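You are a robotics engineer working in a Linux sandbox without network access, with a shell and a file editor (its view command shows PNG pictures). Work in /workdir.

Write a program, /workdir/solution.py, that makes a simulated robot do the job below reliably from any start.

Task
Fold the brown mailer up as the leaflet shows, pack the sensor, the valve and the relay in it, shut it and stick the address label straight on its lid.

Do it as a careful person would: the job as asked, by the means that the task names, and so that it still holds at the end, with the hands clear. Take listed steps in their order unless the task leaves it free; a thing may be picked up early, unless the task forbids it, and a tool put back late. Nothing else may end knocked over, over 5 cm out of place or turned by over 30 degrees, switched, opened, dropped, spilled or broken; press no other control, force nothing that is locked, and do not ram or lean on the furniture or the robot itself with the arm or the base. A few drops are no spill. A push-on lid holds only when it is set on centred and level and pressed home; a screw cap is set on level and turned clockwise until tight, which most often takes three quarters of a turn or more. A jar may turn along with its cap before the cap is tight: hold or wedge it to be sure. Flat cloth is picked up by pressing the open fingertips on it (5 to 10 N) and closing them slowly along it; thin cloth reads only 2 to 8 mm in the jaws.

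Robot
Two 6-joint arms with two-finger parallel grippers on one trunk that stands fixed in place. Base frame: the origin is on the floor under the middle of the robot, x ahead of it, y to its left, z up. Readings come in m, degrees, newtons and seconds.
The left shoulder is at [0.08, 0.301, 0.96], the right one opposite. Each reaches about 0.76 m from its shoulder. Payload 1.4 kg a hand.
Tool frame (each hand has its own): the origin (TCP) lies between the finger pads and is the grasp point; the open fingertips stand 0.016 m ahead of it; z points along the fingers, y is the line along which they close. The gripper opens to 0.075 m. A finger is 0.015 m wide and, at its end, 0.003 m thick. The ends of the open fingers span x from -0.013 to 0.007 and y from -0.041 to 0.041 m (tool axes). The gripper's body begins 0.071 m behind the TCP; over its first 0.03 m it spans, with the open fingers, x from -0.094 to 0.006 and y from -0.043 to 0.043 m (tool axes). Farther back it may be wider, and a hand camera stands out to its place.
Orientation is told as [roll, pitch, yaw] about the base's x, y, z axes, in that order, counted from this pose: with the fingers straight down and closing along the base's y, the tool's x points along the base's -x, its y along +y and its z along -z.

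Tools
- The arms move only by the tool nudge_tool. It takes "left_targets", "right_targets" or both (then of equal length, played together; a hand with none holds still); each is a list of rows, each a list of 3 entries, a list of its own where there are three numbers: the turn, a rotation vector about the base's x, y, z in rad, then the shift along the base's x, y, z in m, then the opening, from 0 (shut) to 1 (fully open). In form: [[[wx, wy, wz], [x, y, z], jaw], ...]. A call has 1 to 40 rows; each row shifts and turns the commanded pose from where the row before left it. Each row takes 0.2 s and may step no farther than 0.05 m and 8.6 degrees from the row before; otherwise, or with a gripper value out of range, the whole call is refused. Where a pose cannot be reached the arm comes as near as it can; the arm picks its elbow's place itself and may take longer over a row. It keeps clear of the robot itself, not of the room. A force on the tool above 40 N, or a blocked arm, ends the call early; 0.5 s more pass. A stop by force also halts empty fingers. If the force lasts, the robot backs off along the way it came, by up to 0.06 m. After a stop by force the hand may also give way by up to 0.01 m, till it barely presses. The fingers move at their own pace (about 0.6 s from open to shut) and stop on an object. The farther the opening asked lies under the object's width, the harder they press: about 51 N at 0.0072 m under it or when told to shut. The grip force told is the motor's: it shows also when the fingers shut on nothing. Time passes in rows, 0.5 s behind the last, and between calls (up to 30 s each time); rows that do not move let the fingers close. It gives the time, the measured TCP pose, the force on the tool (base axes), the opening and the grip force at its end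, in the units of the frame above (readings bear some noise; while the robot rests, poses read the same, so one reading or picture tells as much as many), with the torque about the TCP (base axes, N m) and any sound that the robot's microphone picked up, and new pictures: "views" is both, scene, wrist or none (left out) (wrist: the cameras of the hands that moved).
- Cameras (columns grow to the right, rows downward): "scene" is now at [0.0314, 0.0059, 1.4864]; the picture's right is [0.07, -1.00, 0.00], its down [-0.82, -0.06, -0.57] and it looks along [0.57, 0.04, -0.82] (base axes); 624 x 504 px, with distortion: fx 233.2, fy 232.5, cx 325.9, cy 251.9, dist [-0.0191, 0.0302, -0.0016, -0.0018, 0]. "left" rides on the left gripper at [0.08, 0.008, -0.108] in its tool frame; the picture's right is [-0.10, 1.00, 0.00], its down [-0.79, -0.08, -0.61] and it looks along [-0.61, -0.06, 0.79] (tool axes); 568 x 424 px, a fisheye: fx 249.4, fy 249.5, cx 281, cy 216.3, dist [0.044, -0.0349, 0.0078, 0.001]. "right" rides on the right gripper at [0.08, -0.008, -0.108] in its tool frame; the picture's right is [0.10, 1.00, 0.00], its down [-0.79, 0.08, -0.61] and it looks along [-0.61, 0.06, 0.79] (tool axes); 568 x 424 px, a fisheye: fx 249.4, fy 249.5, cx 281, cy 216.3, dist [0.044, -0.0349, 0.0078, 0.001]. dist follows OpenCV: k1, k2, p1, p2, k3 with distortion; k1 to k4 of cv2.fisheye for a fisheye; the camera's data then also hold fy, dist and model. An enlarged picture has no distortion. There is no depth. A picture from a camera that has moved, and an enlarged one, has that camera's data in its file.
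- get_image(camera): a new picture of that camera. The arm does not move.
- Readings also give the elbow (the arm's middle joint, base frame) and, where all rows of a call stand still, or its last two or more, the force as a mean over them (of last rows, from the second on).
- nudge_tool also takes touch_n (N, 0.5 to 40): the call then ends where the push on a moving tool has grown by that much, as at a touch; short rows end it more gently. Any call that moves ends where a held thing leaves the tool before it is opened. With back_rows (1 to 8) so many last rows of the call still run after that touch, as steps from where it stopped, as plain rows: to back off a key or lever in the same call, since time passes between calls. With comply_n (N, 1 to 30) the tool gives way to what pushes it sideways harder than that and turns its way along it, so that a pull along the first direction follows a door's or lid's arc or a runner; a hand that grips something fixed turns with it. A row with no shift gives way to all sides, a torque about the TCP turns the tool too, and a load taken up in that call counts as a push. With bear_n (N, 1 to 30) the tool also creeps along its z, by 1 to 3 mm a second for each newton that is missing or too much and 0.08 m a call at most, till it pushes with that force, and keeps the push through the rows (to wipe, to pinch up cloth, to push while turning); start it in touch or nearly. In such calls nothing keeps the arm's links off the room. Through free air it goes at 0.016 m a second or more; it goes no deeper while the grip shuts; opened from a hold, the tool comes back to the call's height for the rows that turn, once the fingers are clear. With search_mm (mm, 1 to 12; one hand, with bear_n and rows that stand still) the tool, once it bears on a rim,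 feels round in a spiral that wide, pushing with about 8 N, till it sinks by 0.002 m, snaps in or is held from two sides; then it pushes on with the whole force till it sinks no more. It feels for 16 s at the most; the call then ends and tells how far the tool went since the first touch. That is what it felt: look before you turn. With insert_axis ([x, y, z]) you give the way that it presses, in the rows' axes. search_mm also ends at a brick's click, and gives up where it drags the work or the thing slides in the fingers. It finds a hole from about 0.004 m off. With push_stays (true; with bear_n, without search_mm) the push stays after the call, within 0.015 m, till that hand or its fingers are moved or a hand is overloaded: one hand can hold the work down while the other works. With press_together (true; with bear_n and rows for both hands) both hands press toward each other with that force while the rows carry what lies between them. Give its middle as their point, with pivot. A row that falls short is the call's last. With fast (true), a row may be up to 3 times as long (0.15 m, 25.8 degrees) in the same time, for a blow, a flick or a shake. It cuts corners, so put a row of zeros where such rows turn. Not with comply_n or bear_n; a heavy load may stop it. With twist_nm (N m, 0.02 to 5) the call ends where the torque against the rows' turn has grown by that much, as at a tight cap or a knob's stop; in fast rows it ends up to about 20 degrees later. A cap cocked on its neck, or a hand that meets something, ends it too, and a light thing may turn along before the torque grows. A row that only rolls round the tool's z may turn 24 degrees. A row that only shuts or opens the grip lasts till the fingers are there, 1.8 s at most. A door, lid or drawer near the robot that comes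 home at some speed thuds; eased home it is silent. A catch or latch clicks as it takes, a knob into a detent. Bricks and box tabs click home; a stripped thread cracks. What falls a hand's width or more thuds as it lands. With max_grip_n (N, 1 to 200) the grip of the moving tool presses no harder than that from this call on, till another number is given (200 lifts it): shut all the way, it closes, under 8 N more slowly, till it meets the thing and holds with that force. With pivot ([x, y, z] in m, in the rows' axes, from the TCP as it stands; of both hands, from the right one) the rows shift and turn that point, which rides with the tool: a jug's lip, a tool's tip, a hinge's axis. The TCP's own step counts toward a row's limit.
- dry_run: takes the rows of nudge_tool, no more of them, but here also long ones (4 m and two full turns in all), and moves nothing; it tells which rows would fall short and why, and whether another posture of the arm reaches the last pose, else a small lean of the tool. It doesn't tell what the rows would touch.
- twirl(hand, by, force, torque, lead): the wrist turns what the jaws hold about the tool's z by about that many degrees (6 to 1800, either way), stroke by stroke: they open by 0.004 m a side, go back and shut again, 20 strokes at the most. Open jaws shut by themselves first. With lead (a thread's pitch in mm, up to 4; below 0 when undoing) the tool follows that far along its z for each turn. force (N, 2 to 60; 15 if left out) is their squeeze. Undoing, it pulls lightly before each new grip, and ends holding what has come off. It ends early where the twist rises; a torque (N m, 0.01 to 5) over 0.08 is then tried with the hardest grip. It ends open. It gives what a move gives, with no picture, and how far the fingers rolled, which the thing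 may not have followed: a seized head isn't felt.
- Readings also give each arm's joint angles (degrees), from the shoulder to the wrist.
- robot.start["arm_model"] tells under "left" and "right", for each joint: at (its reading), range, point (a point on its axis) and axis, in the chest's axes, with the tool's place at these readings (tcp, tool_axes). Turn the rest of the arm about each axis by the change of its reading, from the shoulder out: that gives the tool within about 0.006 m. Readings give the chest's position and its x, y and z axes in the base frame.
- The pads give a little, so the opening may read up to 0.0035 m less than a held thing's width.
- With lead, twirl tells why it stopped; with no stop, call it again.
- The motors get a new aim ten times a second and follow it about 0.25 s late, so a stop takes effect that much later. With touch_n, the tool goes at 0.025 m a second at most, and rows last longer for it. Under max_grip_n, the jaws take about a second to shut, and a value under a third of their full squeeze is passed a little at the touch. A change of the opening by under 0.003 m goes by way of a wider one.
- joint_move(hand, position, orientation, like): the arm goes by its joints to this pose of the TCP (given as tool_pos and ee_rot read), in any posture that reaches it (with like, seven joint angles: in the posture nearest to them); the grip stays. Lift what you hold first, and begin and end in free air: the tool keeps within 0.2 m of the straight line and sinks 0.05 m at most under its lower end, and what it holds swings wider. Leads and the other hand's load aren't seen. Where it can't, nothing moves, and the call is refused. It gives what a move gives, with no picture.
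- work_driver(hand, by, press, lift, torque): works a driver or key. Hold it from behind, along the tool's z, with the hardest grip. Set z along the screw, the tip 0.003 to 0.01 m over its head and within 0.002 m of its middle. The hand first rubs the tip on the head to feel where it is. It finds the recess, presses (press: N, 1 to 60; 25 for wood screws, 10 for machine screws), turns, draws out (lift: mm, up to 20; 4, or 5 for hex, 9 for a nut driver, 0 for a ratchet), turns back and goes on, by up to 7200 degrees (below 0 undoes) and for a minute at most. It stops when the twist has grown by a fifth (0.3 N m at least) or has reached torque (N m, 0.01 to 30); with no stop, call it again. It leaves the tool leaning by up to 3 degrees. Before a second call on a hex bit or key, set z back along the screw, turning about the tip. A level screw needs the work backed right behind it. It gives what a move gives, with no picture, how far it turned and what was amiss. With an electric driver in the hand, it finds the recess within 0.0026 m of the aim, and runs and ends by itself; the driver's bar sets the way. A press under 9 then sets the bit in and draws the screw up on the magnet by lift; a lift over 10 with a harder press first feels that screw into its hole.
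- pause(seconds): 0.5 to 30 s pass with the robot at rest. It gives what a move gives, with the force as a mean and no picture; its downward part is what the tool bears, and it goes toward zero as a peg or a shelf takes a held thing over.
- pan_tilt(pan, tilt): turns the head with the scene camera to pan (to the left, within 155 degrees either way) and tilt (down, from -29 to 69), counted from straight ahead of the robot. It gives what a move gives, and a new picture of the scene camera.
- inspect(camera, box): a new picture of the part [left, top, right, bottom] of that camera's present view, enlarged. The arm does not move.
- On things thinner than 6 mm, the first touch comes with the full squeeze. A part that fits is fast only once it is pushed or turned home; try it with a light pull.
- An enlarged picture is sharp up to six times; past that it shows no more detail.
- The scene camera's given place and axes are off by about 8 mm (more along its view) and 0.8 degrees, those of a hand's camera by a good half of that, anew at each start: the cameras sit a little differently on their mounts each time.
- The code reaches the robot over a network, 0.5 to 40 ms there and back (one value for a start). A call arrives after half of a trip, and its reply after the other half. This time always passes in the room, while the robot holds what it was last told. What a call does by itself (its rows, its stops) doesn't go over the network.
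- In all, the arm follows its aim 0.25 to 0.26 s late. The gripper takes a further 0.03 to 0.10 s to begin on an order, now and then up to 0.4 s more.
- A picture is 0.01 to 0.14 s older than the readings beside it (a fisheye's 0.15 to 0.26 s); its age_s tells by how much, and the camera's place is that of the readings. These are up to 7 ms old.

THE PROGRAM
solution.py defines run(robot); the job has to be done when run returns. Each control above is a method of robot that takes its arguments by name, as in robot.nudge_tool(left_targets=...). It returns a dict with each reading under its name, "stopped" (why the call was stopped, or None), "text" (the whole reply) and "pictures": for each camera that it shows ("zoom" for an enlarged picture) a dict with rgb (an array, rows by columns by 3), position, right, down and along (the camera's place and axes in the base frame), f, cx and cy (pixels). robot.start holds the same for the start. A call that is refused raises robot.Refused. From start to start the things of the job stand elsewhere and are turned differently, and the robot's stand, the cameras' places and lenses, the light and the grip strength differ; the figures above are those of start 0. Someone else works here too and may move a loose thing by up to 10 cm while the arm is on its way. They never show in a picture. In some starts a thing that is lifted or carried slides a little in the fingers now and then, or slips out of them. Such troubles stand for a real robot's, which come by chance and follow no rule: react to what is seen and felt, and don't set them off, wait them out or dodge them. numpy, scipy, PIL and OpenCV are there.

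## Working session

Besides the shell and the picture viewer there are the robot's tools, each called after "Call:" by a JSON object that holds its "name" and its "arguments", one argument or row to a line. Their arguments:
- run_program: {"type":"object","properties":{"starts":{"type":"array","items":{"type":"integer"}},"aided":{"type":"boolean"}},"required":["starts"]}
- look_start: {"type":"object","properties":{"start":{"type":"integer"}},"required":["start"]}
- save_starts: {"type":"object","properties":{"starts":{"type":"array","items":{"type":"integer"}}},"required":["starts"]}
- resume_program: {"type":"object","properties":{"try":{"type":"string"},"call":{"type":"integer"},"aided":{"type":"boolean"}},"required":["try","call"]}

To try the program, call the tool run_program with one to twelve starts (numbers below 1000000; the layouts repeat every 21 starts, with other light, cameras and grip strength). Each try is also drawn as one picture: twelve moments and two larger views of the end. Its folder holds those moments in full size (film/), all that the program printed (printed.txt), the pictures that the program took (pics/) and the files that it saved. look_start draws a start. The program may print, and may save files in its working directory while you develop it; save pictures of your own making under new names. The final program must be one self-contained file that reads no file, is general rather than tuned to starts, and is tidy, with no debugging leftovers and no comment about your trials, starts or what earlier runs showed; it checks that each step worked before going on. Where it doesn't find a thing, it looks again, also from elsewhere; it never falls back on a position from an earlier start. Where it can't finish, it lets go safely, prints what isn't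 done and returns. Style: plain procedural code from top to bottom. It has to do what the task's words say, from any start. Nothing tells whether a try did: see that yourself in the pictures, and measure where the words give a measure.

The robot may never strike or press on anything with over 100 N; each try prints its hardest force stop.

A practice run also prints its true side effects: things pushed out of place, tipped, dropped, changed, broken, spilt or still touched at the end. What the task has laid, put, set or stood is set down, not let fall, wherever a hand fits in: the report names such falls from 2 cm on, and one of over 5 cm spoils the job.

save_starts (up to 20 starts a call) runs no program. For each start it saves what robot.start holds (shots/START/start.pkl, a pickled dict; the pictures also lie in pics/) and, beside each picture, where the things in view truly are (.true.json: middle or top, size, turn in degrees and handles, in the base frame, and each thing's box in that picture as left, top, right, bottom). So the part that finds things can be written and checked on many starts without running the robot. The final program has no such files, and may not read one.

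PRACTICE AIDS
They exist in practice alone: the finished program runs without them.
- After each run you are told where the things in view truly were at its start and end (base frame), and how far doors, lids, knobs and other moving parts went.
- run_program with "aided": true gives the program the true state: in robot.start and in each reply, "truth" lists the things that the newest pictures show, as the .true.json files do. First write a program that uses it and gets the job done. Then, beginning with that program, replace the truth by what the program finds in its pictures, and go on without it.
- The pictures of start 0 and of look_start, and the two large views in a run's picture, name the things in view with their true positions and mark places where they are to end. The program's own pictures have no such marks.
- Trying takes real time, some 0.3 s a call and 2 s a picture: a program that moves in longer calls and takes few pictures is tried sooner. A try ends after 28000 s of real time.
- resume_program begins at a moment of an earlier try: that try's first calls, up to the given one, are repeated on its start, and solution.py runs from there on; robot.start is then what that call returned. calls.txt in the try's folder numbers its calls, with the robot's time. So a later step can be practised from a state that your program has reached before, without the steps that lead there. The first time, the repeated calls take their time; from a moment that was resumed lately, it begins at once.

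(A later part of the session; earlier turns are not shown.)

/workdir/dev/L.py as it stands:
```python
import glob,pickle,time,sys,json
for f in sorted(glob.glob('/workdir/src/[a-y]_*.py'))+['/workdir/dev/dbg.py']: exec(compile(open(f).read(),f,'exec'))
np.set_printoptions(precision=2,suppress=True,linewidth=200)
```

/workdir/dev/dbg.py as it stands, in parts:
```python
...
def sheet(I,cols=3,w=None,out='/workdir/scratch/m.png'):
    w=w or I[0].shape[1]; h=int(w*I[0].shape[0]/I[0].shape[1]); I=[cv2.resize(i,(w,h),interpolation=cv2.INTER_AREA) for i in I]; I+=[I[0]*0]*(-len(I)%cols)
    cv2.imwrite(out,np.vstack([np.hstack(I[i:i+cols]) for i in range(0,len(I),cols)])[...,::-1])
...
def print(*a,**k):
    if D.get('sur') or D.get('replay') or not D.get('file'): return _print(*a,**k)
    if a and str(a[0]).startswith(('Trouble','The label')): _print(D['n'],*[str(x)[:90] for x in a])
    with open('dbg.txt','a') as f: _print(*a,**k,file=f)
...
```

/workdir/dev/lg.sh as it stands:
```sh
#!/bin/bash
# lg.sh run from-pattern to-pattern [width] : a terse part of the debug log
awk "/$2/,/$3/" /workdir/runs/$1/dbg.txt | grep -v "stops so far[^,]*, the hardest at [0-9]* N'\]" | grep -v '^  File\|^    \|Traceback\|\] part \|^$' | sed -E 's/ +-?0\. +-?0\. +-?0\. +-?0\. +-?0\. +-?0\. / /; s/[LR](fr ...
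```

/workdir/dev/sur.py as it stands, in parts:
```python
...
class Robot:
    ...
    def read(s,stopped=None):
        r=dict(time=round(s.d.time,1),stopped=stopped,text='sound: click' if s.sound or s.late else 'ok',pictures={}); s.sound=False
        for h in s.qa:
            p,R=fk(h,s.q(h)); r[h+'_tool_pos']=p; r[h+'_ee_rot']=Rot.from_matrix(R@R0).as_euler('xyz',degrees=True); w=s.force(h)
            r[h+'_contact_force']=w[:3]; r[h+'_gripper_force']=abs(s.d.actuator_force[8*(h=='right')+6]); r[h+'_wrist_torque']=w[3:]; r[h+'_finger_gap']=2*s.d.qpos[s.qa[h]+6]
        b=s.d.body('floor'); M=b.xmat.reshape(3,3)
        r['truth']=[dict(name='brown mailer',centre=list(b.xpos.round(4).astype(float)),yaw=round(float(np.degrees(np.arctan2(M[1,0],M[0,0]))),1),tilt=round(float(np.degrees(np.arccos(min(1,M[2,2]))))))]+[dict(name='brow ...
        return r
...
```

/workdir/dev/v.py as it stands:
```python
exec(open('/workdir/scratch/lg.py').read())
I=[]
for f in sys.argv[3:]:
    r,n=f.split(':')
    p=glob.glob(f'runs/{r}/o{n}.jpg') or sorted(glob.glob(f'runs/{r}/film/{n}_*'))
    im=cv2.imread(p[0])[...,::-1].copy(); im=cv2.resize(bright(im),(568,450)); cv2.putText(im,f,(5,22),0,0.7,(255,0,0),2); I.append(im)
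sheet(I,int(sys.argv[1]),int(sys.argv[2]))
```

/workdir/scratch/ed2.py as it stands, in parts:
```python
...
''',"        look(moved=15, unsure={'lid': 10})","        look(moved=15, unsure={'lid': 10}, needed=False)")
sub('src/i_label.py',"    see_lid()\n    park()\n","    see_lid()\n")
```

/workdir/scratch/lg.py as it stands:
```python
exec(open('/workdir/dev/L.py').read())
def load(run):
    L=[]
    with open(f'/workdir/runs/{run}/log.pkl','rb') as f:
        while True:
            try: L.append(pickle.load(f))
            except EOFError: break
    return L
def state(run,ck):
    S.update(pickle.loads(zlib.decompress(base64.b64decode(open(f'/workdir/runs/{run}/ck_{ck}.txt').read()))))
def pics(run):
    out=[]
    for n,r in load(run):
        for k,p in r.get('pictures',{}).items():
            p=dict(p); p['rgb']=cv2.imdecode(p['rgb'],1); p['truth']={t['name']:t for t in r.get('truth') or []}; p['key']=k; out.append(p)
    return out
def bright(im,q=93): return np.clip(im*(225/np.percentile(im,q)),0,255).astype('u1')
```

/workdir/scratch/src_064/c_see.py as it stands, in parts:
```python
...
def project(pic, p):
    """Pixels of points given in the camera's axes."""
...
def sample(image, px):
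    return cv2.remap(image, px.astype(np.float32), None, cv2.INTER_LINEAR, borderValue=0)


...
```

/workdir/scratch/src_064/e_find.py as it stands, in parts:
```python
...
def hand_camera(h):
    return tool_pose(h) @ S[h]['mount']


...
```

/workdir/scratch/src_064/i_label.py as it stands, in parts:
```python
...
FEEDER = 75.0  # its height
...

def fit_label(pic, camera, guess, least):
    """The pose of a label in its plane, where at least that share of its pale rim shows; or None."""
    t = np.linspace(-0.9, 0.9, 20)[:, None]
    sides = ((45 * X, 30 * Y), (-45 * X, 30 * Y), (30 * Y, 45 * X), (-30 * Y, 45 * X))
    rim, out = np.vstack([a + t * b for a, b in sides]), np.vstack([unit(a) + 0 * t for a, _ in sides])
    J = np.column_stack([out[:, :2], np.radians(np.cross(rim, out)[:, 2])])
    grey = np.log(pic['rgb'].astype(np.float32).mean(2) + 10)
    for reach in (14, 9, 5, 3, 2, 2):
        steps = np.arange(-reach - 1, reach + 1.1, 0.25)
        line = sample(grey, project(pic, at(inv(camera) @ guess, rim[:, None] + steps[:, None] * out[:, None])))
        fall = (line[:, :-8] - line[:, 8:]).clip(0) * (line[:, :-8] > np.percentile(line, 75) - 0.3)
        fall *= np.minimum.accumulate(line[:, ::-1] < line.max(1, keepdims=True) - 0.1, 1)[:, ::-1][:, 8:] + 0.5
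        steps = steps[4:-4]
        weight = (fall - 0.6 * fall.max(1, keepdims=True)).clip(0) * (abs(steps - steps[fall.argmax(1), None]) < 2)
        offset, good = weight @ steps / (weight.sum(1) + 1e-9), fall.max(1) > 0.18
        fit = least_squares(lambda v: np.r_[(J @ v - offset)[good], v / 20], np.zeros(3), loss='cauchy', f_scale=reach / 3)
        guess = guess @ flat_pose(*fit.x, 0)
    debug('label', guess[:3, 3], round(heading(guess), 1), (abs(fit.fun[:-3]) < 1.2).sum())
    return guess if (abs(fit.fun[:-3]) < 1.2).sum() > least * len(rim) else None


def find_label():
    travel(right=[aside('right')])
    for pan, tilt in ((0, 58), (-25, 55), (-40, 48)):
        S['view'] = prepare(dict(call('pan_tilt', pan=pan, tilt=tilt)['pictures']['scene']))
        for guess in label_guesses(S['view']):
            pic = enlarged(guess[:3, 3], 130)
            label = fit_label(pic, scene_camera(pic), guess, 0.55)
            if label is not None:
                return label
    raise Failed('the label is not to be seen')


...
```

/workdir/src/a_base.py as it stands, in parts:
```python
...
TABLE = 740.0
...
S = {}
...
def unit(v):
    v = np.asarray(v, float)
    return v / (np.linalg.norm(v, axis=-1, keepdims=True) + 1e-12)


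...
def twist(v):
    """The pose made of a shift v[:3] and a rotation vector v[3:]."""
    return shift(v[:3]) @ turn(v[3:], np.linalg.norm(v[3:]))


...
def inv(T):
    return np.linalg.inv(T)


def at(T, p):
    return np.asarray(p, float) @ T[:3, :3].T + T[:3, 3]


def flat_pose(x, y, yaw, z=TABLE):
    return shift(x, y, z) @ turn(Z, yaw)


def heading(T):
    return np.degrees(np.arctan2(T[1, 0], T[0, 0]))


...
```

```bash
cd /workdir; cat dev/r.py; python3 dev/r.py 064_start5 08 191 205 | cut -c1-260; grep -h "stopped in" runs/06[24]_*/dbg.txt | grep '!' | cut -c1-200
```

```text
"r.py run checkpoint a b [n0]: readings of calls a..b in the mailer's axes"
exec(open('/workdir/scratch/lg.py').read())
np.set_printoptions(precision=0,suppress=True)
run=sys.argv[1]; ck=sys.argv[2]; a,b=int(sys.argv[3]),int(sys.argv[4]); n0=int(sys.argv[5]) if len(sys.argv)>5 else 0
L=load(run); state(run,ck); last={}
for i,(n,r) in enumerate(L):
    k=n0+i+1
    if a<=k<=b and 'left_tool_pos' in r and n=='nudge_tool':
        S['reply']=r; o=''
        tr={t['name'].replace('brown mailer ',''):t for t in r.get('truth') or []}
        for h in SIDE:
            p=where(h,TIP)
            if h in last and np.abs(p-last[h]).max()<0.7: continue
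            last[h]=p; z=(inv(S['box'])@tool_pose(h))[:3,2]
            o+=' %s%s z%s F%s g%.0f'%(h[0].upper(),p,100*z,S['box'][:3,:3].T@r[h+'_contact_force'],gap(h))
        print(k,re.sub(r'\. *',' ',o).replace('[ ','[').replace(' ]',']').replace('  ',' '),(r['stopped'] or '')[:60])
191  L[-42 -32 34] z[24 41 -88] F[-1 -0 0] g0 R[89 100 103] z[ 0 21 -98] F[1 -3 -0] g36 
192  L[-35 -27 6] z[26 43 -86] F[-3 -3 20] g0 
193  R[93 101 23] z[ 0 -3 -100] F[-0 1 -0] g36 
194  R[90 96 21] z[ -0 -4 -100] F[-2 3 -1] g36 
195  R[91 92 21] z[ 0 -5 -100] F[-1 4 -2] g36 
196  R[92 90 23] z[ 1 -6 -100] F[-2 7 -0] g2 
197  L[-33 -30 6] z[27 42 -87] F[-5 -2 21] g0 R[95 51 38] z[ 4 80 -60] F[-1 3 4] g2 
199  L[-33 -28 6] z[27 43 -86] F[-4 -3 20] g0 R[91 83 43] z[ 2 36 -93] F[1 -3 1] g36 
200  R[101 79 38] z[ -0 -3 -100] F[0 -1 0] g36 
201  R[99 73 39] z[ 0 -5 -100] F[1 -3 0] g36 
202  R[101 74 39] z[ 0 -5 -100] F[0 -3 1] g36 
203  L[-27 -26 10] z[29 43 -85] F[-1 -0 0] g0 R[99 74 39] z[ -1 -5 -100] F[0 0 1] g2 stopped in row 1 (left hand): the force on the tool passed i
204  L[-79 -37 152] z[28 44 -85] F[-0 -0 -1] g18 R[134 112 186] z[-3 11 -99] F[1 -5 -0] g20 
205  L[-451 -42 203] z[ -2 2 -100] F[0 -1 -2] g18 R[346 -152 204] z[ 0 -1 -100] F[1 2 0] g20 
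  ! 67 ['stopped in row 9 (left hand): the held thing left the tool; the commanded pose is now the measured one']
  ! 255 ['stopped in row 3 (right hand): the held thing left the tool; the commanded pose is now the measured one']
  ! 277 ['stopped in row 1 (left hand): the held thing left the tool; the commanded pose is now the measured one']
  ! 289 ['stopped in row 7 (left hand): the held thing left the tool; the commanded pose is now the measured one']
  ! 204 ['stopped in row 3 (left hand): the held thing left the tool; the commanded pose is now the measured one']
  ! 231 ['stopped in row 3 (right hand): the held thing left the tool; the commanded pose is now the measured one']
  ! 231 ['stopped in row 3 (right hand): the held thing left the tool; the commanded pose is now the measured one']
  ! 291 ['stopped in row 5 (left hand): the held thing left the tool; the commanded pose is now the measured one']
  ! 213 ['stops so far: 1, the hardest at 40 N', 'stopped in row 8 (right hand): the force on the tool passed its limit at 40 N (the readings are from after the stop); the commanded pose is now the me
  ! 231 ['stopped in row 3 (left hand): the held thing left the tool; the commanded pose is now the measured one']
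  ! 421 ['stops so far: 1, the hardest at 40 N', 'stopped in row 1 (right hand): the force on the tool passed its limit at 40 N (the readings are from after the stop); the commanded pose is now the me
  ! 256 ['stops so far: 1, the hardest at 40 N', 'stopped in row 27 (left hand): the force on the tool passed its limit at 40 N (the readings are from after the stop); the commanded pose is now the me
  ! 240 ['stopped in row 3 (right hand): the held thing left the tool; the commanded pose is now the measured one']
  ! 275 ['stops so far: 1, the hardest at 46 N', 'stopped in row 11 (left hand): the force on the tool passed its limit at 46 N (the readings are from after the stop); the commanded pose is now the me
  ! 167 ['stops so far: 1, the hardest at 40 N', 'stopped in row 3 (left hand): the force on the tool passed its limit at 40 N (the readings are from after the stop); the commanded pose is now the mea
  ! 187 ['stopped in row 3 (right hand): the held thing left the tool; the commanded pose is now the measured one']
  ! 214 ['stopped in row 3 (left hand): the held thing left the tool; the commanded pose is now the measured one']
  ! 240 ['stopped in row 3 (right hand): the held thing left the tool; the commanded pose is now the measured one']
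  ! 232 ['stops so far: 1, the hardest at 40 N', 'stopped in row 6 (left hand): the force on the tool passed its limit at 40 N (the readings are from after the stop); the commanded pose is now the mea
  ! 326 ['stopped in row 3 (left hand): the held thing left the tool; the commanded pose is now the measured one']
  ! 561 ['stopped in row 4 (left hand): the held thing left the tool; the commanded pose is now the measured one']
  ! 197 ['stopped in row 3 (left hand): the held thing left the tool; the commanded pose is now the measured one']
  ! 241 ['stopped in row 3 (right hand): the held thing left the tool; the commanded pose is now the measured one']
  ! 242 ['stopped in row 2 (right hand): the held thing left the tool; the commanded pose is now the measured one']
  ! 207 ['stopped in row 3 (left hand): the held thing left the tool; the commanded pose is now the measured one']
  ! 271 ['stops so far: 1, the hardest at 40 N', 'stopped in row 6 (left hand): the force on the tool passed its limit at 40 N (the readings are from after the stop); the commanded pose is now the mea
  ! 189 ['stopped in row 3 (left hand): the held thing left the tool; the commanded pose is now the measured one']
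  ! 215 ['stopped in row 3 (right hand): the held thing left the tool; the commanded pose is now the measured one']
  ! 155 ['stops so far: 1, the hardest at 40 N', 'stopped in row 3 (right hand): the force on the tool passed its limit at 40 N (the readings are from after the stop); the commanded pose is now the me
  ! 231 ['stopped in row 3 (left hand): the held thing left the tool; the commanded pose is now the measured one']
  ! 257 ['stopped in row 3 (right hand): the held thing left the tool; the commanded pose is now the measured one']
  ! 405 ['stopped in row 7 (left hand): the held thing left the tool; the commanded pose is now the measured one']
  ! 215 ['stopped in row 3 (left hand): the held thing left the tool; the commanded pose is now the measured one']
  ! 259 ['stopped in row 3 (right hand): the held thing left the tool; the commanded pose is now the measured one']
  ! 69 ['stops so far: 1, the hardest at 40 N', 'stopped in row 5 (right hand): the force on the tool passed its limit at 40 N (the readings are from after the stop); the commanded pose is now the mea
  ! 203 ['stops so far: 2, the hardest at 40 N', 'stopped in row 1 (left hand): the force on the tool passed its limit at 40 N (the readings are from after the stop); the commanded pose is now the mea
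  ! 322 ['stops so far: 3, the hardest at 40 N', 'stopped in row 6 (left hand): the force on the tool passed its limit at 40 N (the readings are from after the stop); the commanded pose is now the mea
  ! 193 ['stopped in row 3 (right hand): the held thing left the tool; the commanded pose is now the measured one']
```

```bash
cd /workdir; cat dev/lid.py | head -30; python3 dev/lid.py 06 | cut -c1-250; diff scratch/src_062/h_lid.py src/h_lid.py | head -70
```

```text
exec(open('/workdir/scratch/lg.py').read())
import re
for d in sorted(glob.glob('runs/0[6-9][0-9]_*')):
    if len(sys.argv)>1 and not any(d[5:].startswith(a) for a in sys.argv[1:]): continue
    try: t=open(d+'/dbg.txt').read()
    except: continue
    if 'pressed l at' not in t and 'swing' not in t: continue
    mt=0; out=[]; w={}
    for l in t.split('\n'):
        v={k:int(x) for k,x in re.findall(r'(\w+)=(-?\d+)',l)}
        mt=max(mt,v.get('tuckflap',0))
        if 'lid' not in v or v['lid']<40:
            for k in ('Llidwing','Rlidwing'):
                if k in v: w[k]=v[k]
        if re.match(r'\[\d+\] (pressed \||lid )',l): out.append('%s lid%s back%s tuck%s(max %d) front%s'%(l.split()[1][0],v.get('lid'),v.get('back'),v.get('tuckflap'),mt,v.get('front')))
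    print(d[5:],list(w.values()),' ; '.join(out[:5]))
060_start8 [] 
061_start8 [90, 91] p lid101 back84 tuck-67(max 7) front88
062_start1 [89, 91] p lid98 backNone tuck80(max 113) front84
062_start10 [] 
062_start11 [91, 91] p lid98 backNone tuck81(max 119) front84
062_start12 [90, 91] p lid93 backNone tuck27(max 112) front91
062_start3 [91, 92] p lid89 backNone tuck38(max 115) front91
062_start5 [] 
062_start7 [91, 92] p lid98 back84 tuck81(max 118) front84
062_start9 [92, 92] p lid98 backNone tuck80(max 116) front87
064_start0 [89, 92] p lid98 backNone tuck81(max 113) front84 ; l lid98 back84 tuck81(max 113) front84 ; l lid98 back84 tuck80(max 113) front84
064_start12 [89, 92] p lid98 backNone tuck81(max 114) front84 ; l lid98 back84 tuck81(max 114) front84 ; l lid98 back84 tuck81(max 114) front84
064_start13 [89, 93] p lid97 backNone tuck82(max 150) front90 ; l lid70 back85 tuck98(max 150) front90 ; l lid70 back85 tuck98(max 150) front90 ; p lid98 backNone tuck81(max 150) front88 ; l lid69 back84 tuck96(max 150) front88
064_start14 [89, 91] p lid96 backNone tuck83(max 138) front90 ; l lid86 back86 tuck92(max 138) front90 ; l lid86 back86 tuck92(max 138) front90 ; p lid96 backNone tuck83(max 138) front90 ; l lid89 back86 tuck90(max 138) front90
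064_start15 [] 
064_start2 [91, 91] p lid97 back85 tuck82(max 137) front91 ; l lid95 back85 tuck84(max 137) front91 ; l lid93 back84 tuck86(max 137) front91 ; l lid93 back84 tuck86(max 137) front91 ; l lid96 back84 tuck84(max 137) front91
064_start3 [91, 91] p lid97 backNone tuck82(max 137) front90 ; l lid85 back85 tuck92(max 137) front90 ; l lid85 back85 tuck92(max 137) front90 ; p lid98 backNone tuck82(max 137) front90 ; l lid88 back85 tuck90(max 137) front90
064_start4 [90, 89] 
064_start5 [91, 92] p lid95 backNone tuck84(max 137) front89 ; l lid92 back87 tuck87(max 137) front89 ; l lid95 back87 tuck85(max 137) front89
064_start7 [90, 91] p lid97 back86 tuck82(max 137) front91 ; l lid89 back86 tuck90(max 137) front91 ; l lid93 back86 tuck87(max 137) front91
4,5c4,6
< BIAS, RAD = 0.5, 1
< TUCK = 114  # how far the tuck flap is bent; it clears the front wall from 105 degrees on
---
> TUCK = 114  # how far the tuck flap is creased
> SHUT = 85  # from this angle on the lid counts as shut
> SQUEEZE = 134  # how far it is bent while the lid comes down; it clears the front wall from 105 degrees on
9c10
<     return S['folds']['back'] + S['folds'].get('lid', 0) - 90
---
>     return fold('back') + fold('lid') - 90
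40c41
<     first = {h: on_wing(h, max(18, S['folds'].get('wing' + LETTER[h], 0))) for h in SIDE}
---
>     first = {h: on_wing(h, max(18, fold('wing' + LETTER[h]))) for h in SIDE}
46a48
>     require(min(map(gap, SIDE)) > 0.8, 'the fingers have missed a wing')
74d75
<     peek('swept', c=(0, 40, 110), half=200)
76c77
<     rep(h, 'flat'); peek('flat', c=(0, 40, 110), half=200)
---
>     rep(h, 'flat')
88c89
<     return aim([-90 * s, -25, 69], [s * sin(42), 0.25, -cos(42)], -X, [3, 2.5 * s, 16], -14 * Z, jaw=0)
---
>     return aim([-90 * s, -25, 69], [s * sin(42), 0.25, -cos(42)], -X, [3, 2.5 * s, 16], -17 * Z, jaw=0)
107c108
<     first = pinch(upright - 4, max(24, S['folds'].get('tuck', 0)))
---
>     first = pinch(upright - 4, max(24, fold('tuck')))
112a114
>     require(gap('left') > 0.8, 'the fingers have missed the tuck flap')
126c128
<         return aim([-58, 205, -7], [sin(70), -cos(70), 0], -Z, force=force * Z, frame=panel('lid', lid), jaw=0)
---
>         return aim([-58, 222, -7], [sin(70), -cos(70), 0], -Z, force=force * Z, frame=panel('lid', lid), jaw=0)
130c132
<     pinned('left', hold, [behind(start)] + [behind(a, 2.5) for a in np.linspace(start + 12, 56, 5)], 12)
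---
>     pinned('left', hold, [behind(start)] + [behind(a, 2) for a in np.linspace(start + 12, 52, 5)], 12)
133a136
>     lift(right=0)
146c149
<     force = push * T[:3, 2] + (180 - push * (CORNER + 115 * cos(tuck))) / (115 - CORNER) * L[:3, 2] - BIAS * push * L[:3, 1]
---
>     force = push * T[:3, 2] + (180 - push * (CORNER + 115 * cos(tuck))) / (115 - CORNER) * L[:3, 2] - 0.5 * push * L[:3, 1]
156,157c159,160
< def shut_lid(hold):
<     """Takes the corner of lid and tuck flap between the fingers, swings it down till the flap is in, and presses it home."""
---
> def tuck_in(hold):
>     """Takes the corner of lid and tuck flap between the fingers, and swings it down till the flap is in the box."""
165,166c168,169
<         now = max(lid, 26 + 24 * t)
<         pinned('left', hold, [on_corner(now, tuck + t * (TUCK - tuck))])
---
>         now = max(lid, 30 + 14 * t)
>         pinned('left', hold, [on_corner(now, tuck + t * (SQUEEZE - tuck))])
170,171c173,174
<         S['left']['trim'][:3] -= 0.6 * (off - RAD * along * min(off @ along, 0))
<     pinned('left', hold, [on_corner(a, TUCK) for a in (56, 62, 68)], 6)
---
>         S['left']['trim'][:3] -= 0.6 * (off - along * min(off @ along, 0))
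>     pinned('left', hold, [on_corner(max(a, lid), SQUEEZE) for a in (52, 58, 64)], 6)
176c179,182
<     said = pinned('left', hold, [on_lid(90, -10, 6, 66), on_lid(90, -10, 11, 66)], 6)
---
> 
> 
```

```bash
cd /workdir; for r in 0 12 13 14 2 3 5 7; do echo "== $r"; dev/lg.sh 064_start$r 'CHECKPOINT 19' 'pressed' 400 | grep -E "steer|swing| l at|let go" | head -10 | python3 -c "
import sys,re
for l in sys.stdin:
    v=dict(re.findall(r'(\w+)=(-?\d+)',l)); print(l.split('|')[0].strip()[:110],*[k+v[k] for k in ('lid','back','tuckflap') if k in v])
" | tail -n +4 | head -5; done
```

```text
== 0
[341] steer [ -3.3 -7.6 -10.7] [ 4.4 14.5 10.3] lid56 tuckflap91
[342] steer [ -2.6 -10.3 -10.2] [ 6.3 20.4 15. ] lid60 tuckflap103
[343] steer [ -1.7 -9.5 -11.6] [ 7.9 26.9 20.7] lid71 tuckflap112
[344] l at [ 24.2 -21. 74. ] miss [ -0.8 -2.6 -15.7] rot [-10.4 3.8 -2.3] F [-2. -6.2 5.1] gap 35.9 grip 3
[345] swing lid90 tuckflap112
== 12
[390] steer [-2.8 -7.6 -8.4] [ 6.7 15. 7.8] lid54 tuckflap93
[391] steer [ -2.3 -10. -10.3] [ 8.4 20.3 11.9] lid60 tuckflap106
[392] steer [ -1. -10.3 -11.4] [ 9.8 26.8 17.6] lid71 tuckflap114
[393] l at [ 25.2 -22. 73.1] miss [ 0.2 -3.5 -16.6] rot [-9.5 4.3 -2.8] F [ 0.6 -4.3 2.2] gap 35.2 grip 2
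[394] swing lid89 tuckflap113
== 13
[375] steer [-2.4 -6.6 -8.8] [ 3.7 15.8 8.1] lid51 tuckflap99
[376] steer [ -2.3 -10.7 -13.2] [ 5.2 20.8 12.1] lid60 tuckflap108
[377] steer [ 0.3 9.5 -1.4] [ 6.5 28.4 18.7] lid51 tuckflap139
[378] l at [25.2 -1.6 89.2] miss [ 0.2 16.9 -0.5] rot [-1.4 1.8 0.5] F [ 0.8 -2.6 3.6] gap 26.1 grip 3
[379] swing lid72 back85 tuckflap150
== 14
[389] steer [-3.8 -8.8 -9.6] [ 6.8 19.1 8.1] lid53 tuckflap97
[390] steer [ -3.5 -10.9 -11.7] [ 9. 25.2 12.9] lid59 tuckflap111
[391] steer [-0.5 3.3 -3.9] [11.2 32.4 19.2] lid57 tuckflap134
[392] l at [25.8 -5.5 87.3] miss [ 0.8 12.9 -2.4] rot [-4.4 2.8 -0.3] F [-1.6 -5.6 7.1] gap 35.0 grip 2
[393] swing lid73 back84 tuckflap138
== 2
[410] steer [-2.4 -6.3 -6.4] [ 4.4 16.1 6.8] lid48 tuckflap102
[411] steer [-2.6 -7.1 -7.8] [ 5.9 20.2 10.1] lid59 tuckflap109
[412] steer [-1.2 -8.4 -9.2] [ 7.4 25. 14.3] lid62 tuckflap125
[413] l at [26.2 -8.9 88.9] miss [ 1.2 9.5 -0.8] rot [-5.4 1.1 0. ] F [-2.5 -6.2 6.5] gap 34.7 grip 2
[414] swing lid69 back84 tuckflap137
== 3
[402] steer [ -3.8 -6.6 -10.4] [ 5.7 17.1 11. ] lid52 tuckflap98
[403] steer [ -3.9 -8.8 -12.5] [ 8. 22.6 15.4] lid59 tuckflap110
[404] steer [-1.5 -2.4 -9.1] [10.4 29.3 21.2] lid62 tuckflap128
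[406] l at [26.6 -4.4 90. ] miss [ 1.6 14.1 0.3] rot [-7.7 2.5 -0.1] F [-3.7 -6.3 7.8] gap 35.0 grip 0
[407] swing lid70 back84 tuckflap137
== 5
[408] steer [-4. -4.3 -9. ] [ 4.6 17.1 8.7] lid48 tuckflap105
[409] steer [ -3.7 -9.6 -13.7] [ 7. 21.3 12. ] lid57 tuckflap113
[410] steer [-0.2 5.3 -5. ] [ 9.2 28.7 18.5] lid52 tuckflap135
[411] l at [25.7 -6.8 86.3] miss [ 0.7 11.6 -3.4] rot [-4.9 2.5 0.3] F [-2.6 -6.1 7. ] gap 34.6 grip 2
[412] swing lid70 back84 tuckflap137
== 7
[363] steer [-2.9 -5.7 -6.2] [ 4.3 14.3 9.6] lid51 tuckflap96
[364] steer [-2.6 -6.9 -9.8] [ 6. 18.2 12.7] lid62 tuckflap105
[365] steer [-0.5 8.8 0.3] [ 7.6 23.5 17.3] lid48 tuckflap133
[366] l at [24.8 -4.1 88.3] miss [-0.2 14.4 -1.3] rot [-2.1 2. 1.7] F [-1.8 -4.7 5.3] gap 37.9 grip 1
[367] swing lid71 back84 tuckflap137
```

```bash
cd /workdir; a=""; for r in 0 12 13 14 2 7; do n=$(grep -m1 "swing" runs/064_start$r/dbg.txt | sed -E 's/\[([0-9]+)\].*/\1/'); a="$a 064_start$r:$n"; done; echo $a; python3 dev/v.py 3 480 $a
```

```text
064_start0:345 064_start12:394 064_start13:379 064_start14:393 064_start2:414 064_start7:367
```

View /workdir/scratch/m.png

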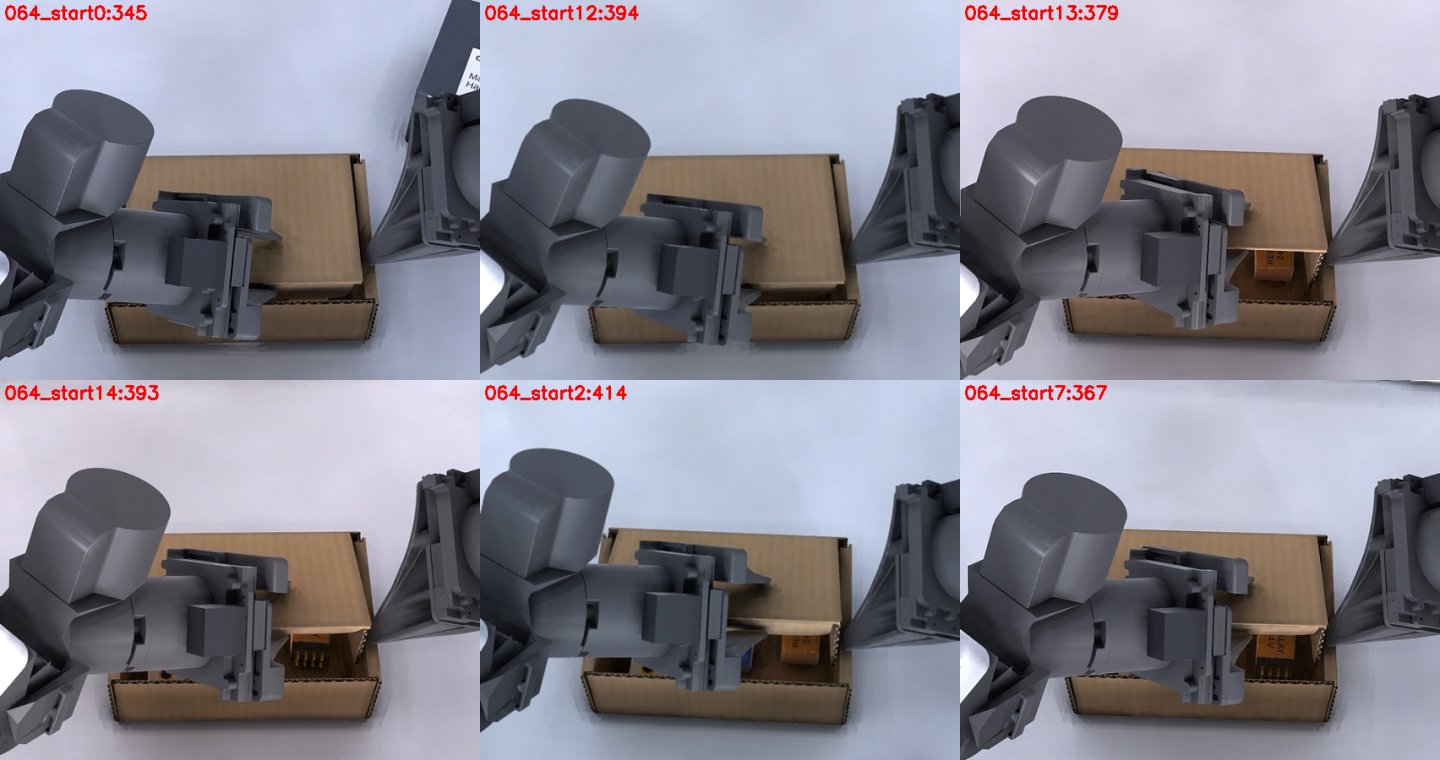

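```bash
cd /workdir; cat > scratch/t13.py <<'E'
exec(open('/workdir/scratch/lg.py').read())
import re
I=[];J=[]
for d in sorted(glob.glob('runs/06[24]_*')):
    t=open(d+'/dbg.txt').read(); m=re.search(r'\[(\d+)\] laid',t)
    if not m: continue
    L=load(d[5:]); n=int(m[1])
    p=L[n-1][1]['pictures']['zoom']; im=bright(cv2.imdecode(p['rgb'],1)).copy(); cv2.putText(im,d[5:],(5,30),0,1,(255,0,0),2); I.append(im)
    k=int(re.search(r'\[(\d+)\] pinch \(',t)[1])
    p=next(r['pictures']['right'] for _,r in L[k:] if 'right' in r.get('pictures',{})); im=bright(cv2.imdecode(p['rgb'],1)).copy(); cv2.putText(im,d[5:],(5,30),0,1,(255,0,0),2); J.append(cv2.resize(im,I[0].shape[1::-1]))
print(len(I)); sheet(I[:8]+J[:8],4,390)
E
python3 scratch/t13.py
```

```text
Traceback (most recent call last):
  File "/workdir/scratch/t13.py", line 9, in <module>
    k=int(re.search(r'\[(\d+)\] pinch \(',t)[1])
          ~~~~~~~~~~~~~~~~~~~~~~~~~~~~~~~~~~^^^
TypeError: 'NoneType' object is not subscriptable
```

View /workdir/scratch/m.png

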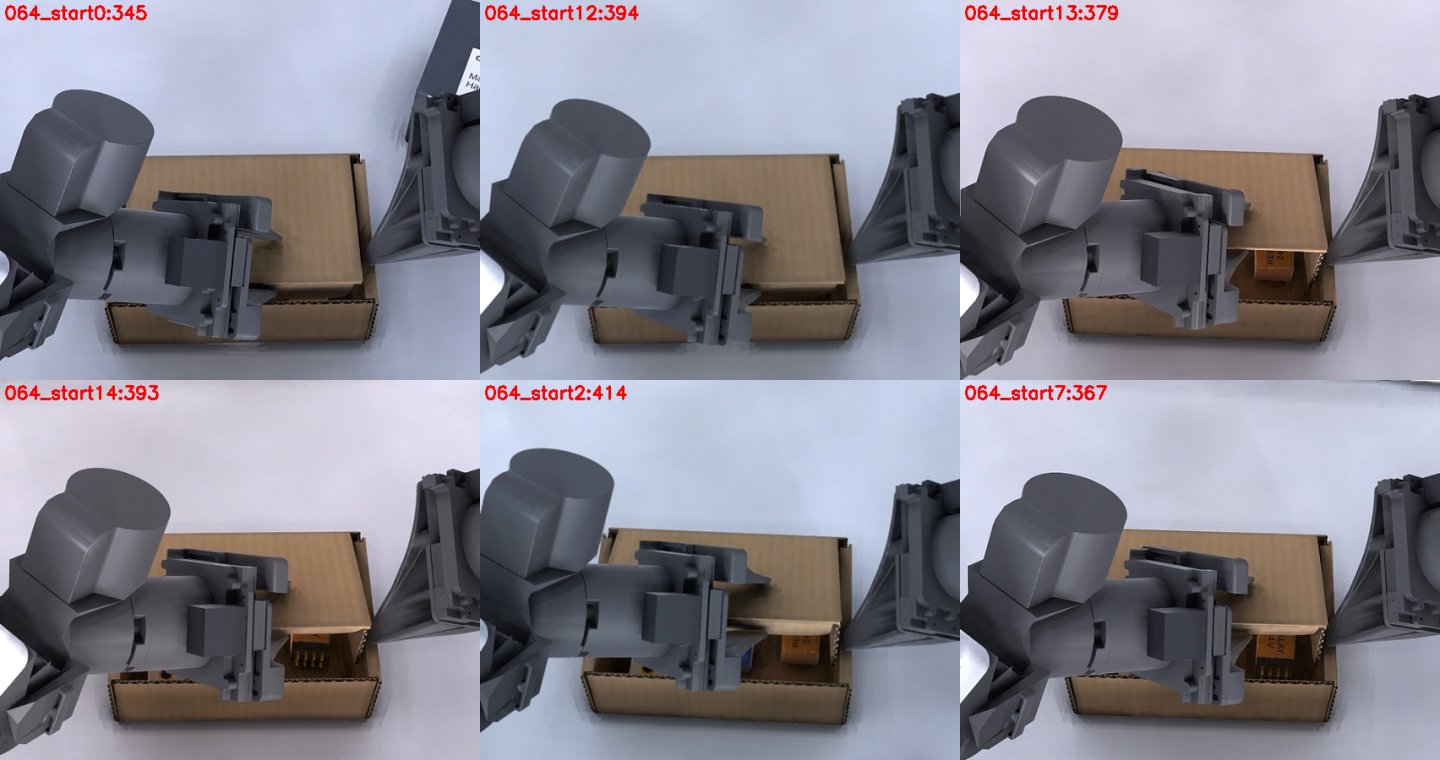

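```bash
cd /workdir; sed -i "s/k=int(re.search(r'\\\\\[(\\\\d+)\\\\\] pinch \\\\(',t)\[1\])/k=int(re.search(r'\\\\[(\\\\d+)\\\\] label ',t)[1])/" scratch/t13.py; grep -n "k=int" scratch/t13.py; python3 scratch/t13.py && echo ok
```

```text
9:    k=int(re.search(r'\[(\d+)\] label ',t)[1])
12
ok
```

View /workdir/scratch/m.png

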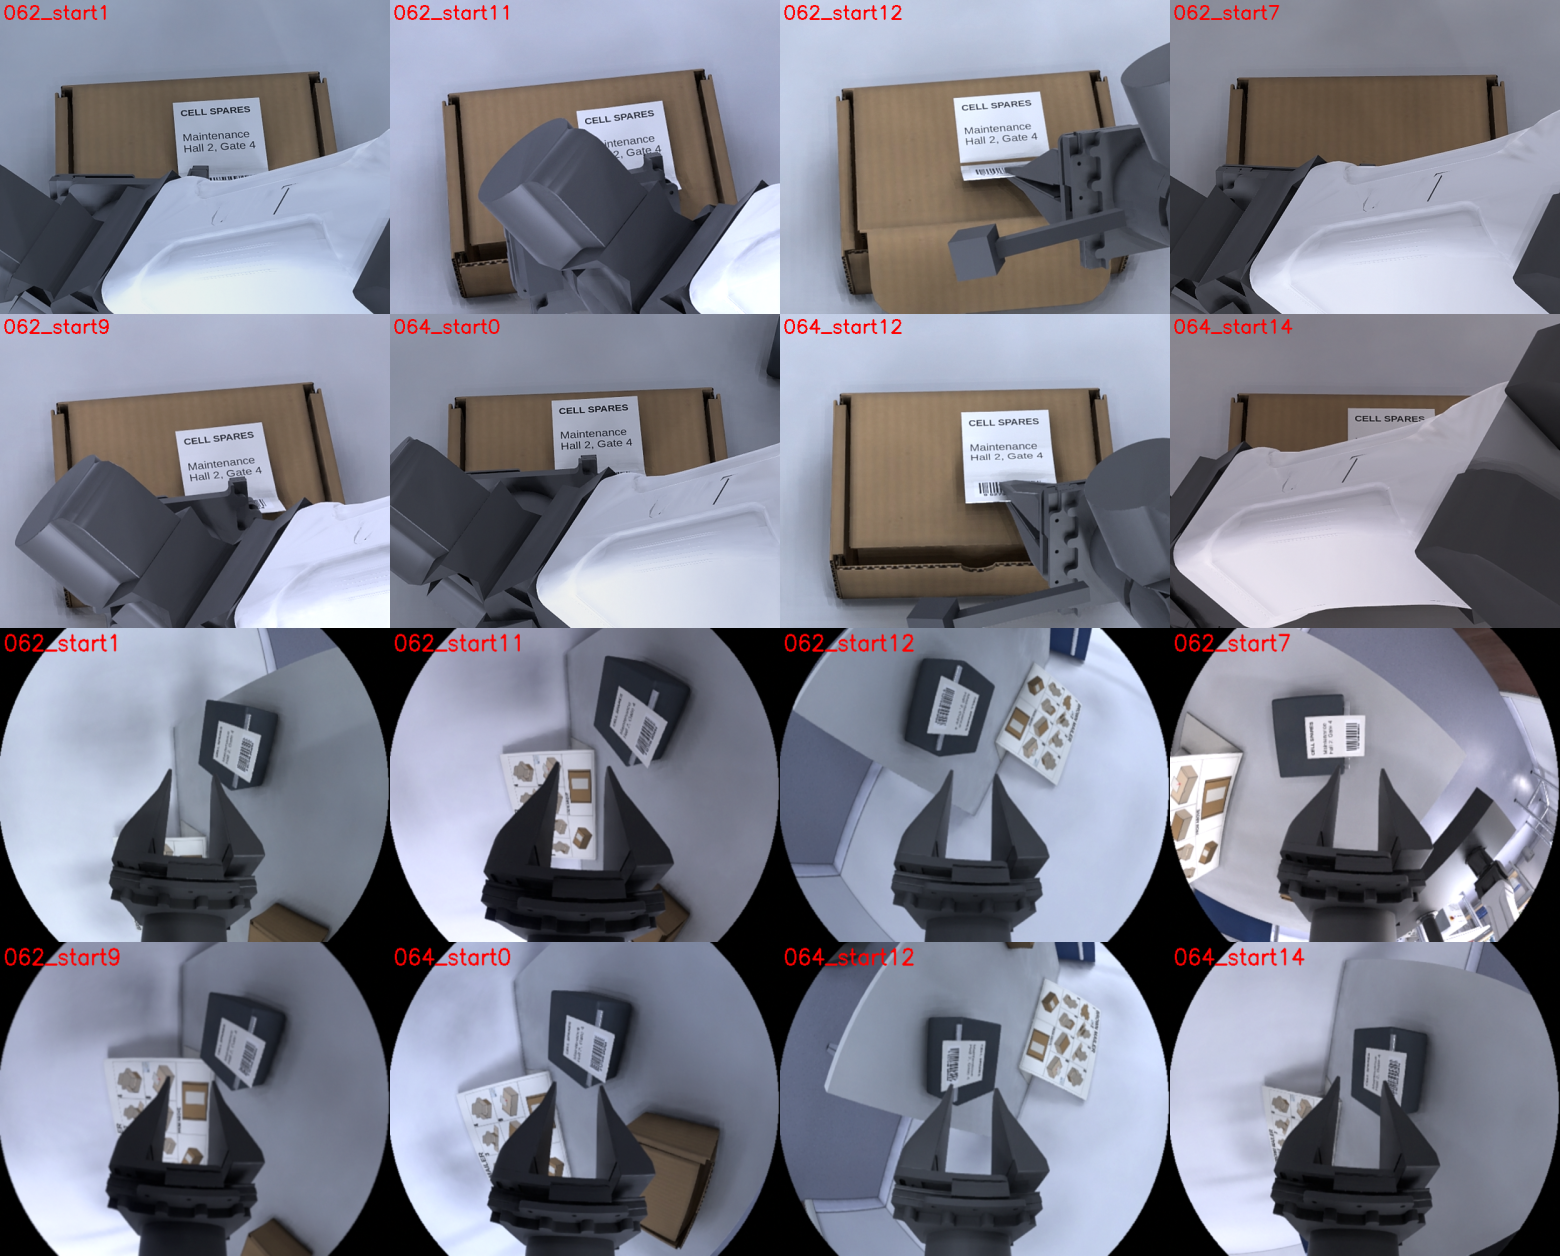

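```bash
cd /workdir; python3 - <<'E'
s=open('src/i_label.py').read()
a=s.index("def fit_label("); b=s.index("def find_label(")
s=s[:a]+'''def fit_label(pic, camera, guess, least, loose=0.1):
    """The pose of a label, where at least that share of its pale rim shows, or None; it lies loose mm off its plane."""
    t = np.linspace(-0.9, 0.9, 20)[:, None]
    sides = ((45 * X, 30 * Y), (-45 * X, 30 * Y), (30 * Y, 45 * X), (-30 * Y, 45 * X))
    rim, out = np.vstack([a + t * b for a, b in sides]), np.vstack([unit(a) + 0 * t for a, _ in sides])
    eye = (inv(guess) @ camera)[:3, 3]
    normal = out + Z * np.sum(out * (rim - eye), 1, keepdims=True) / eye[2]
    J = np.c_[normal, np.radians(np.cross(rim, normal))]
    grey = np.log(pic['rgb'].astype(np.float32).mean(2) + 10)
    v, spread = np.zeros(6), np.array([20, 20, loose, loose / 4, loose / 4, 20])
    for reach in (14, 9, 5, 3, 2, 2):
        steps = np.arange(-reach - 1, reach + 1.1, 0.25)
        line = sample(grey, project(pic, at(inv(camera) @ guess @ twist(v), rim[:, None] + steps[:, None] * out[:, None])))
        fall = (line[:, :-8] - line[:, 8:]).clip(0) * (line[:, :-8] > np.percentile(line, 75) - 0.3)
        fall *= np.minimum.accumulate(line[:, ::-1] < line.max(1, keepdims=True) - 0.1, 1)[:, ::-1][:, 8:] + 0.5
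        steps = steps[4:-4]
        weight = (fall - 0.6 * fall.max(1, keepdims=True)).clip(0) * (abs(steps - steps[fall.argmax(1), None]) < 2)
        offset, good = weight @ steps / (weight.sum(1) + 1e-9), fall.max(1) > 0.18
        step = np.zeros(6)
        for width in reach * np.array([1, 0.5, 0.33, 0.33]):
            trust = good / (1 + ((offset - J @ step) / width) ** 2) / (4 * width) ** 2
            step = np.linalg.solve(J.T @ (J * trust[:, None]) + np.diag(spread ** -2), J.T @ (trust * offset) - v / spread ** 2)
        v = v + step
    fitting = good & (abs(offset - J @ step) < 1.2)
    debug('label', (guess @ twist(v))[:3, 3], round(heading(guess @ twist(v)), 1), v, fitting.sum())
    return guess @ twist(v) if fitting.mean() > least else None


'''+s[b:]
open('src/i_label.py','w').write(s)
E
cat > scratch/t14.py <<'E'
exec(open('/workdir/scratch/lg.py').read())
import re
np.set_printoptions(precision=1)
last=[None]
def debug(*a,**k): last[0]=a
for d in sorted(glob.glob('runs/06[24]_*')):
    t=open(d+'/dbg.txt').read()
    m=re.findall(r'\[(\d+)\] label \[ *([-\d.]+) +([-\d.]+) +([-\d.]+) *\] ([-\d.]+) (\d+)',t)
    if len(m)<2: continue
    cks=sorted(glob.glob(d+'/ck_*.txt'),key=lambda f:int(open(f[:-3]+'n').read())); state(d[5:],cks[0].split('ck_')[1][:-4])
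    L=load(d[5:]); k=next(i for i,x in enumerate(m) if 'right' in L[int(x[0])-1][1]['pictures'])
    label=flat_pose(*map(float,m[k-1][1:3]),float(m[k-1][4]),TABLE+FEEDER); n=int(m[k][0])
    p=dict(L[n-1][1]['pictures']['right']); p['rgb']=cv2.imdecode(p['rgb'],1)
    S['reply']=[x for _,x in L[:n] if 'left_tool_pos' in x][-1]; S['right']['local']=np.zeros(6)
    a=fit_label(p,hand_camera('right'),label,0.33); A=last[0]; b=fit_label(p,hand_camera('right'),label,0.33,6); B=last[0]
    T={x['name']:x for x in [r for _,r in L if r.get('truth') and any('label' in y['name'] and 'feed' not in y['name'] for y in r['truth'])][-1]['truth']}
    lab=[v for k,v in T.items() if 'label' in k and 'feed' not in k][0]; bx=T.get('brown mailer')
    laid=at(inv(flat_pose(bx['centre'][0]*1000,bx['centre'][1]*1000,bx['yaw'])),np.array(lab['centre'])*1000) if bx else None
    print(d[5:],'plane',A[3][[0,1,5]],A[4],'6dof',B[3],B[4],'laid',laid)
E
python3 scratch/t14.py
```

```text
Traceback (most recent call last):
  File "/workdir/scratch/t14.py", line 11, in <module>
    L=load(d[5:]); k=next(i for i,x in enumerate(m) if 'right' in L[int(x[0])-1][1]['pictures'])
                     ~~~~^^^^^^^^^^^^^^^^^^^^^^^^^^^^^^^^^^^^^^^^^^^^^^^^^^^^^^^^^^^^^^^^^^^^^^^
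StopIteration
```

```bash
cd /workdir; sed -i "s/k=next(i for i,x in enumerate(m) if 'right' in L\[int(x\[0\])-1\]\[1\]\['pictures'\])/k=next((i for i,x in enumerate(m) if 'right' in L[int(x[0])-1][1]['pictures']),None)\n    if k is None: continue/" scratch/t14.py; python3 scratch/t14.py
```

```text
064_start0 plane [ 1.7 -0.9  0.8] 66 6dof [ 0.4 -1.5  1.1  0.1 -0.8  0.1] 80 laid [ 7.8 14.6 66. ]
064_start12 plane [ 3.   4.5 -0.6] 62 6dof [-0.8  5.1  3.4 -0.4  0.2 -0.1] 77 laid [22.   1.6 65. ]
064_start14 plane [-4.7  3.   0.3] 71 6dof [-5.7  2.8  0.8 -0.3 -0.2  0.2] 71 laid [16.9  5.3 67. ]
064_start2 plane [ 0.5 -1.2  0.3] 41 6dof [-2.5 -2.2  1.7 -0.3 -0.9 -0.3] 80 laid [128.5 -45.5  75. ]
064_start3 plane [-4.   5.   0.6] 74 6dof [-4.9  5.   0.6 -0.   0.8  0.4] 75 laid [123.9   7.2   0. ]
064_start5 plane [-9.4 -0.   0.4] 59 6dof [-11.6   0.3   1.6  -0.5  -0.7   0.6] 75 laid [20.6  8.1 66. ]
064_start7 plane [-6.2  0.6  0.1] 60 6dof [-8.5  0.3  1.8 -0.6 -0.4  0.1] 72 laid [22.7  4.6 70. ]
```

```bash
cd /workdir; for d in runs/06[24]_*; do l=$(grep "packed sensor" $d/dbg.txt | tail -1 | sed -E "s/.*\[\('/('/; s/\.0//g; s/\|.*//"); [ -n "$l" ] && echo "${d#runs/} $l"; done
```

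```text
062_start1 ('v', [-52, 6, 12], -90, 0), ('r', [56, -0, 13], -92, 0), ('s', [-0, -7, 11], -91, 0)] 
062_start11 ('v', [-53, 2, 12], -91, 0), ('r', [54, 9, 13], 89, 0), ('s', [1, -0, 11], -91, 0)] 
062_start12 ('v', [-58, 5, 12], 90, 0), ('r', [53, 7, 13], 87, 0), ('s', [-1, -5, 11], -92, 0)] 
062_start3 ('v', [-55, 2, 12], 90, 0), ('r', [58, 11, 13], 91, 0), ('s', [-2, 13, 11], 91, 0)] 
062_start7 ('v', [-57, -2, 12], 90, 0), ('r', [55, 3, 13], -91, 0), ('s', [2, 11, 11], 90, 0)] 
062_start9 ('v', [-57, 5, 12], 90, 0), ('r', [53, 8, 13], 89, 0), ('s', [-2, -9, 11], -90, 0)] 
064_start0 ('v', [-57, -4, 12], 90, 0), ('r', [53, -7, 13], 87, 0), ('s', [3, 6, 11], 89, 0)] 
064_start10 ('v', [-51, 7, 12], 92, 0), ('r', [56, 9, 13], -89, 0), ('s', [-1, 11, 11], 92, 0)] 
064_start12 ('v', [-55, 4, 12], 90, 0), ('r', [57, 11, 13], 98, 0), ('s', [2, -4, 11], -91, 0)] 
064_start13 ('v', [-54, 8, 12], -92, 0), ('r', [58, 14, 13], 88, 0), ('s', [0, 14, 11], 88, 0)] 
064_start14 ('v', [-55, 3, 12], 89, 0), ('r', [54, 7, 13], -93, 0), ('s', [-1, 7, 11], 89, 0)] 
064_start2 ('v', [-54, 5, 12], 89, 0), ('r', [59, 15, 13], 88, 0), ('s', [2, 15, 11], 89, 0)] 
064_start3 ('v', [-54, 5, 12], 89, 0), ('r', [54, 14, 13], 88, 0), ('s', [1, 5, 11], 89, 0)] 
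064_start4 ('v', [-54, 5, 12], 89, 0), ('r', [55, 3, 13], 88, 0), ('s', [-3, 15, 11], 90, 0)] 
064_start5 ('v', [-55, 15, 12], 90, 0), ('r', [57, 9, 13], -93, 0), ('s', [0, 7, 11], -92, 0)] 
064_start7 ('v', [-47, -0, 12], 88, 0), ('r', [55, -2, 13], -90, 0), ('s', [3, 11, 11], 89, 0)] 
```

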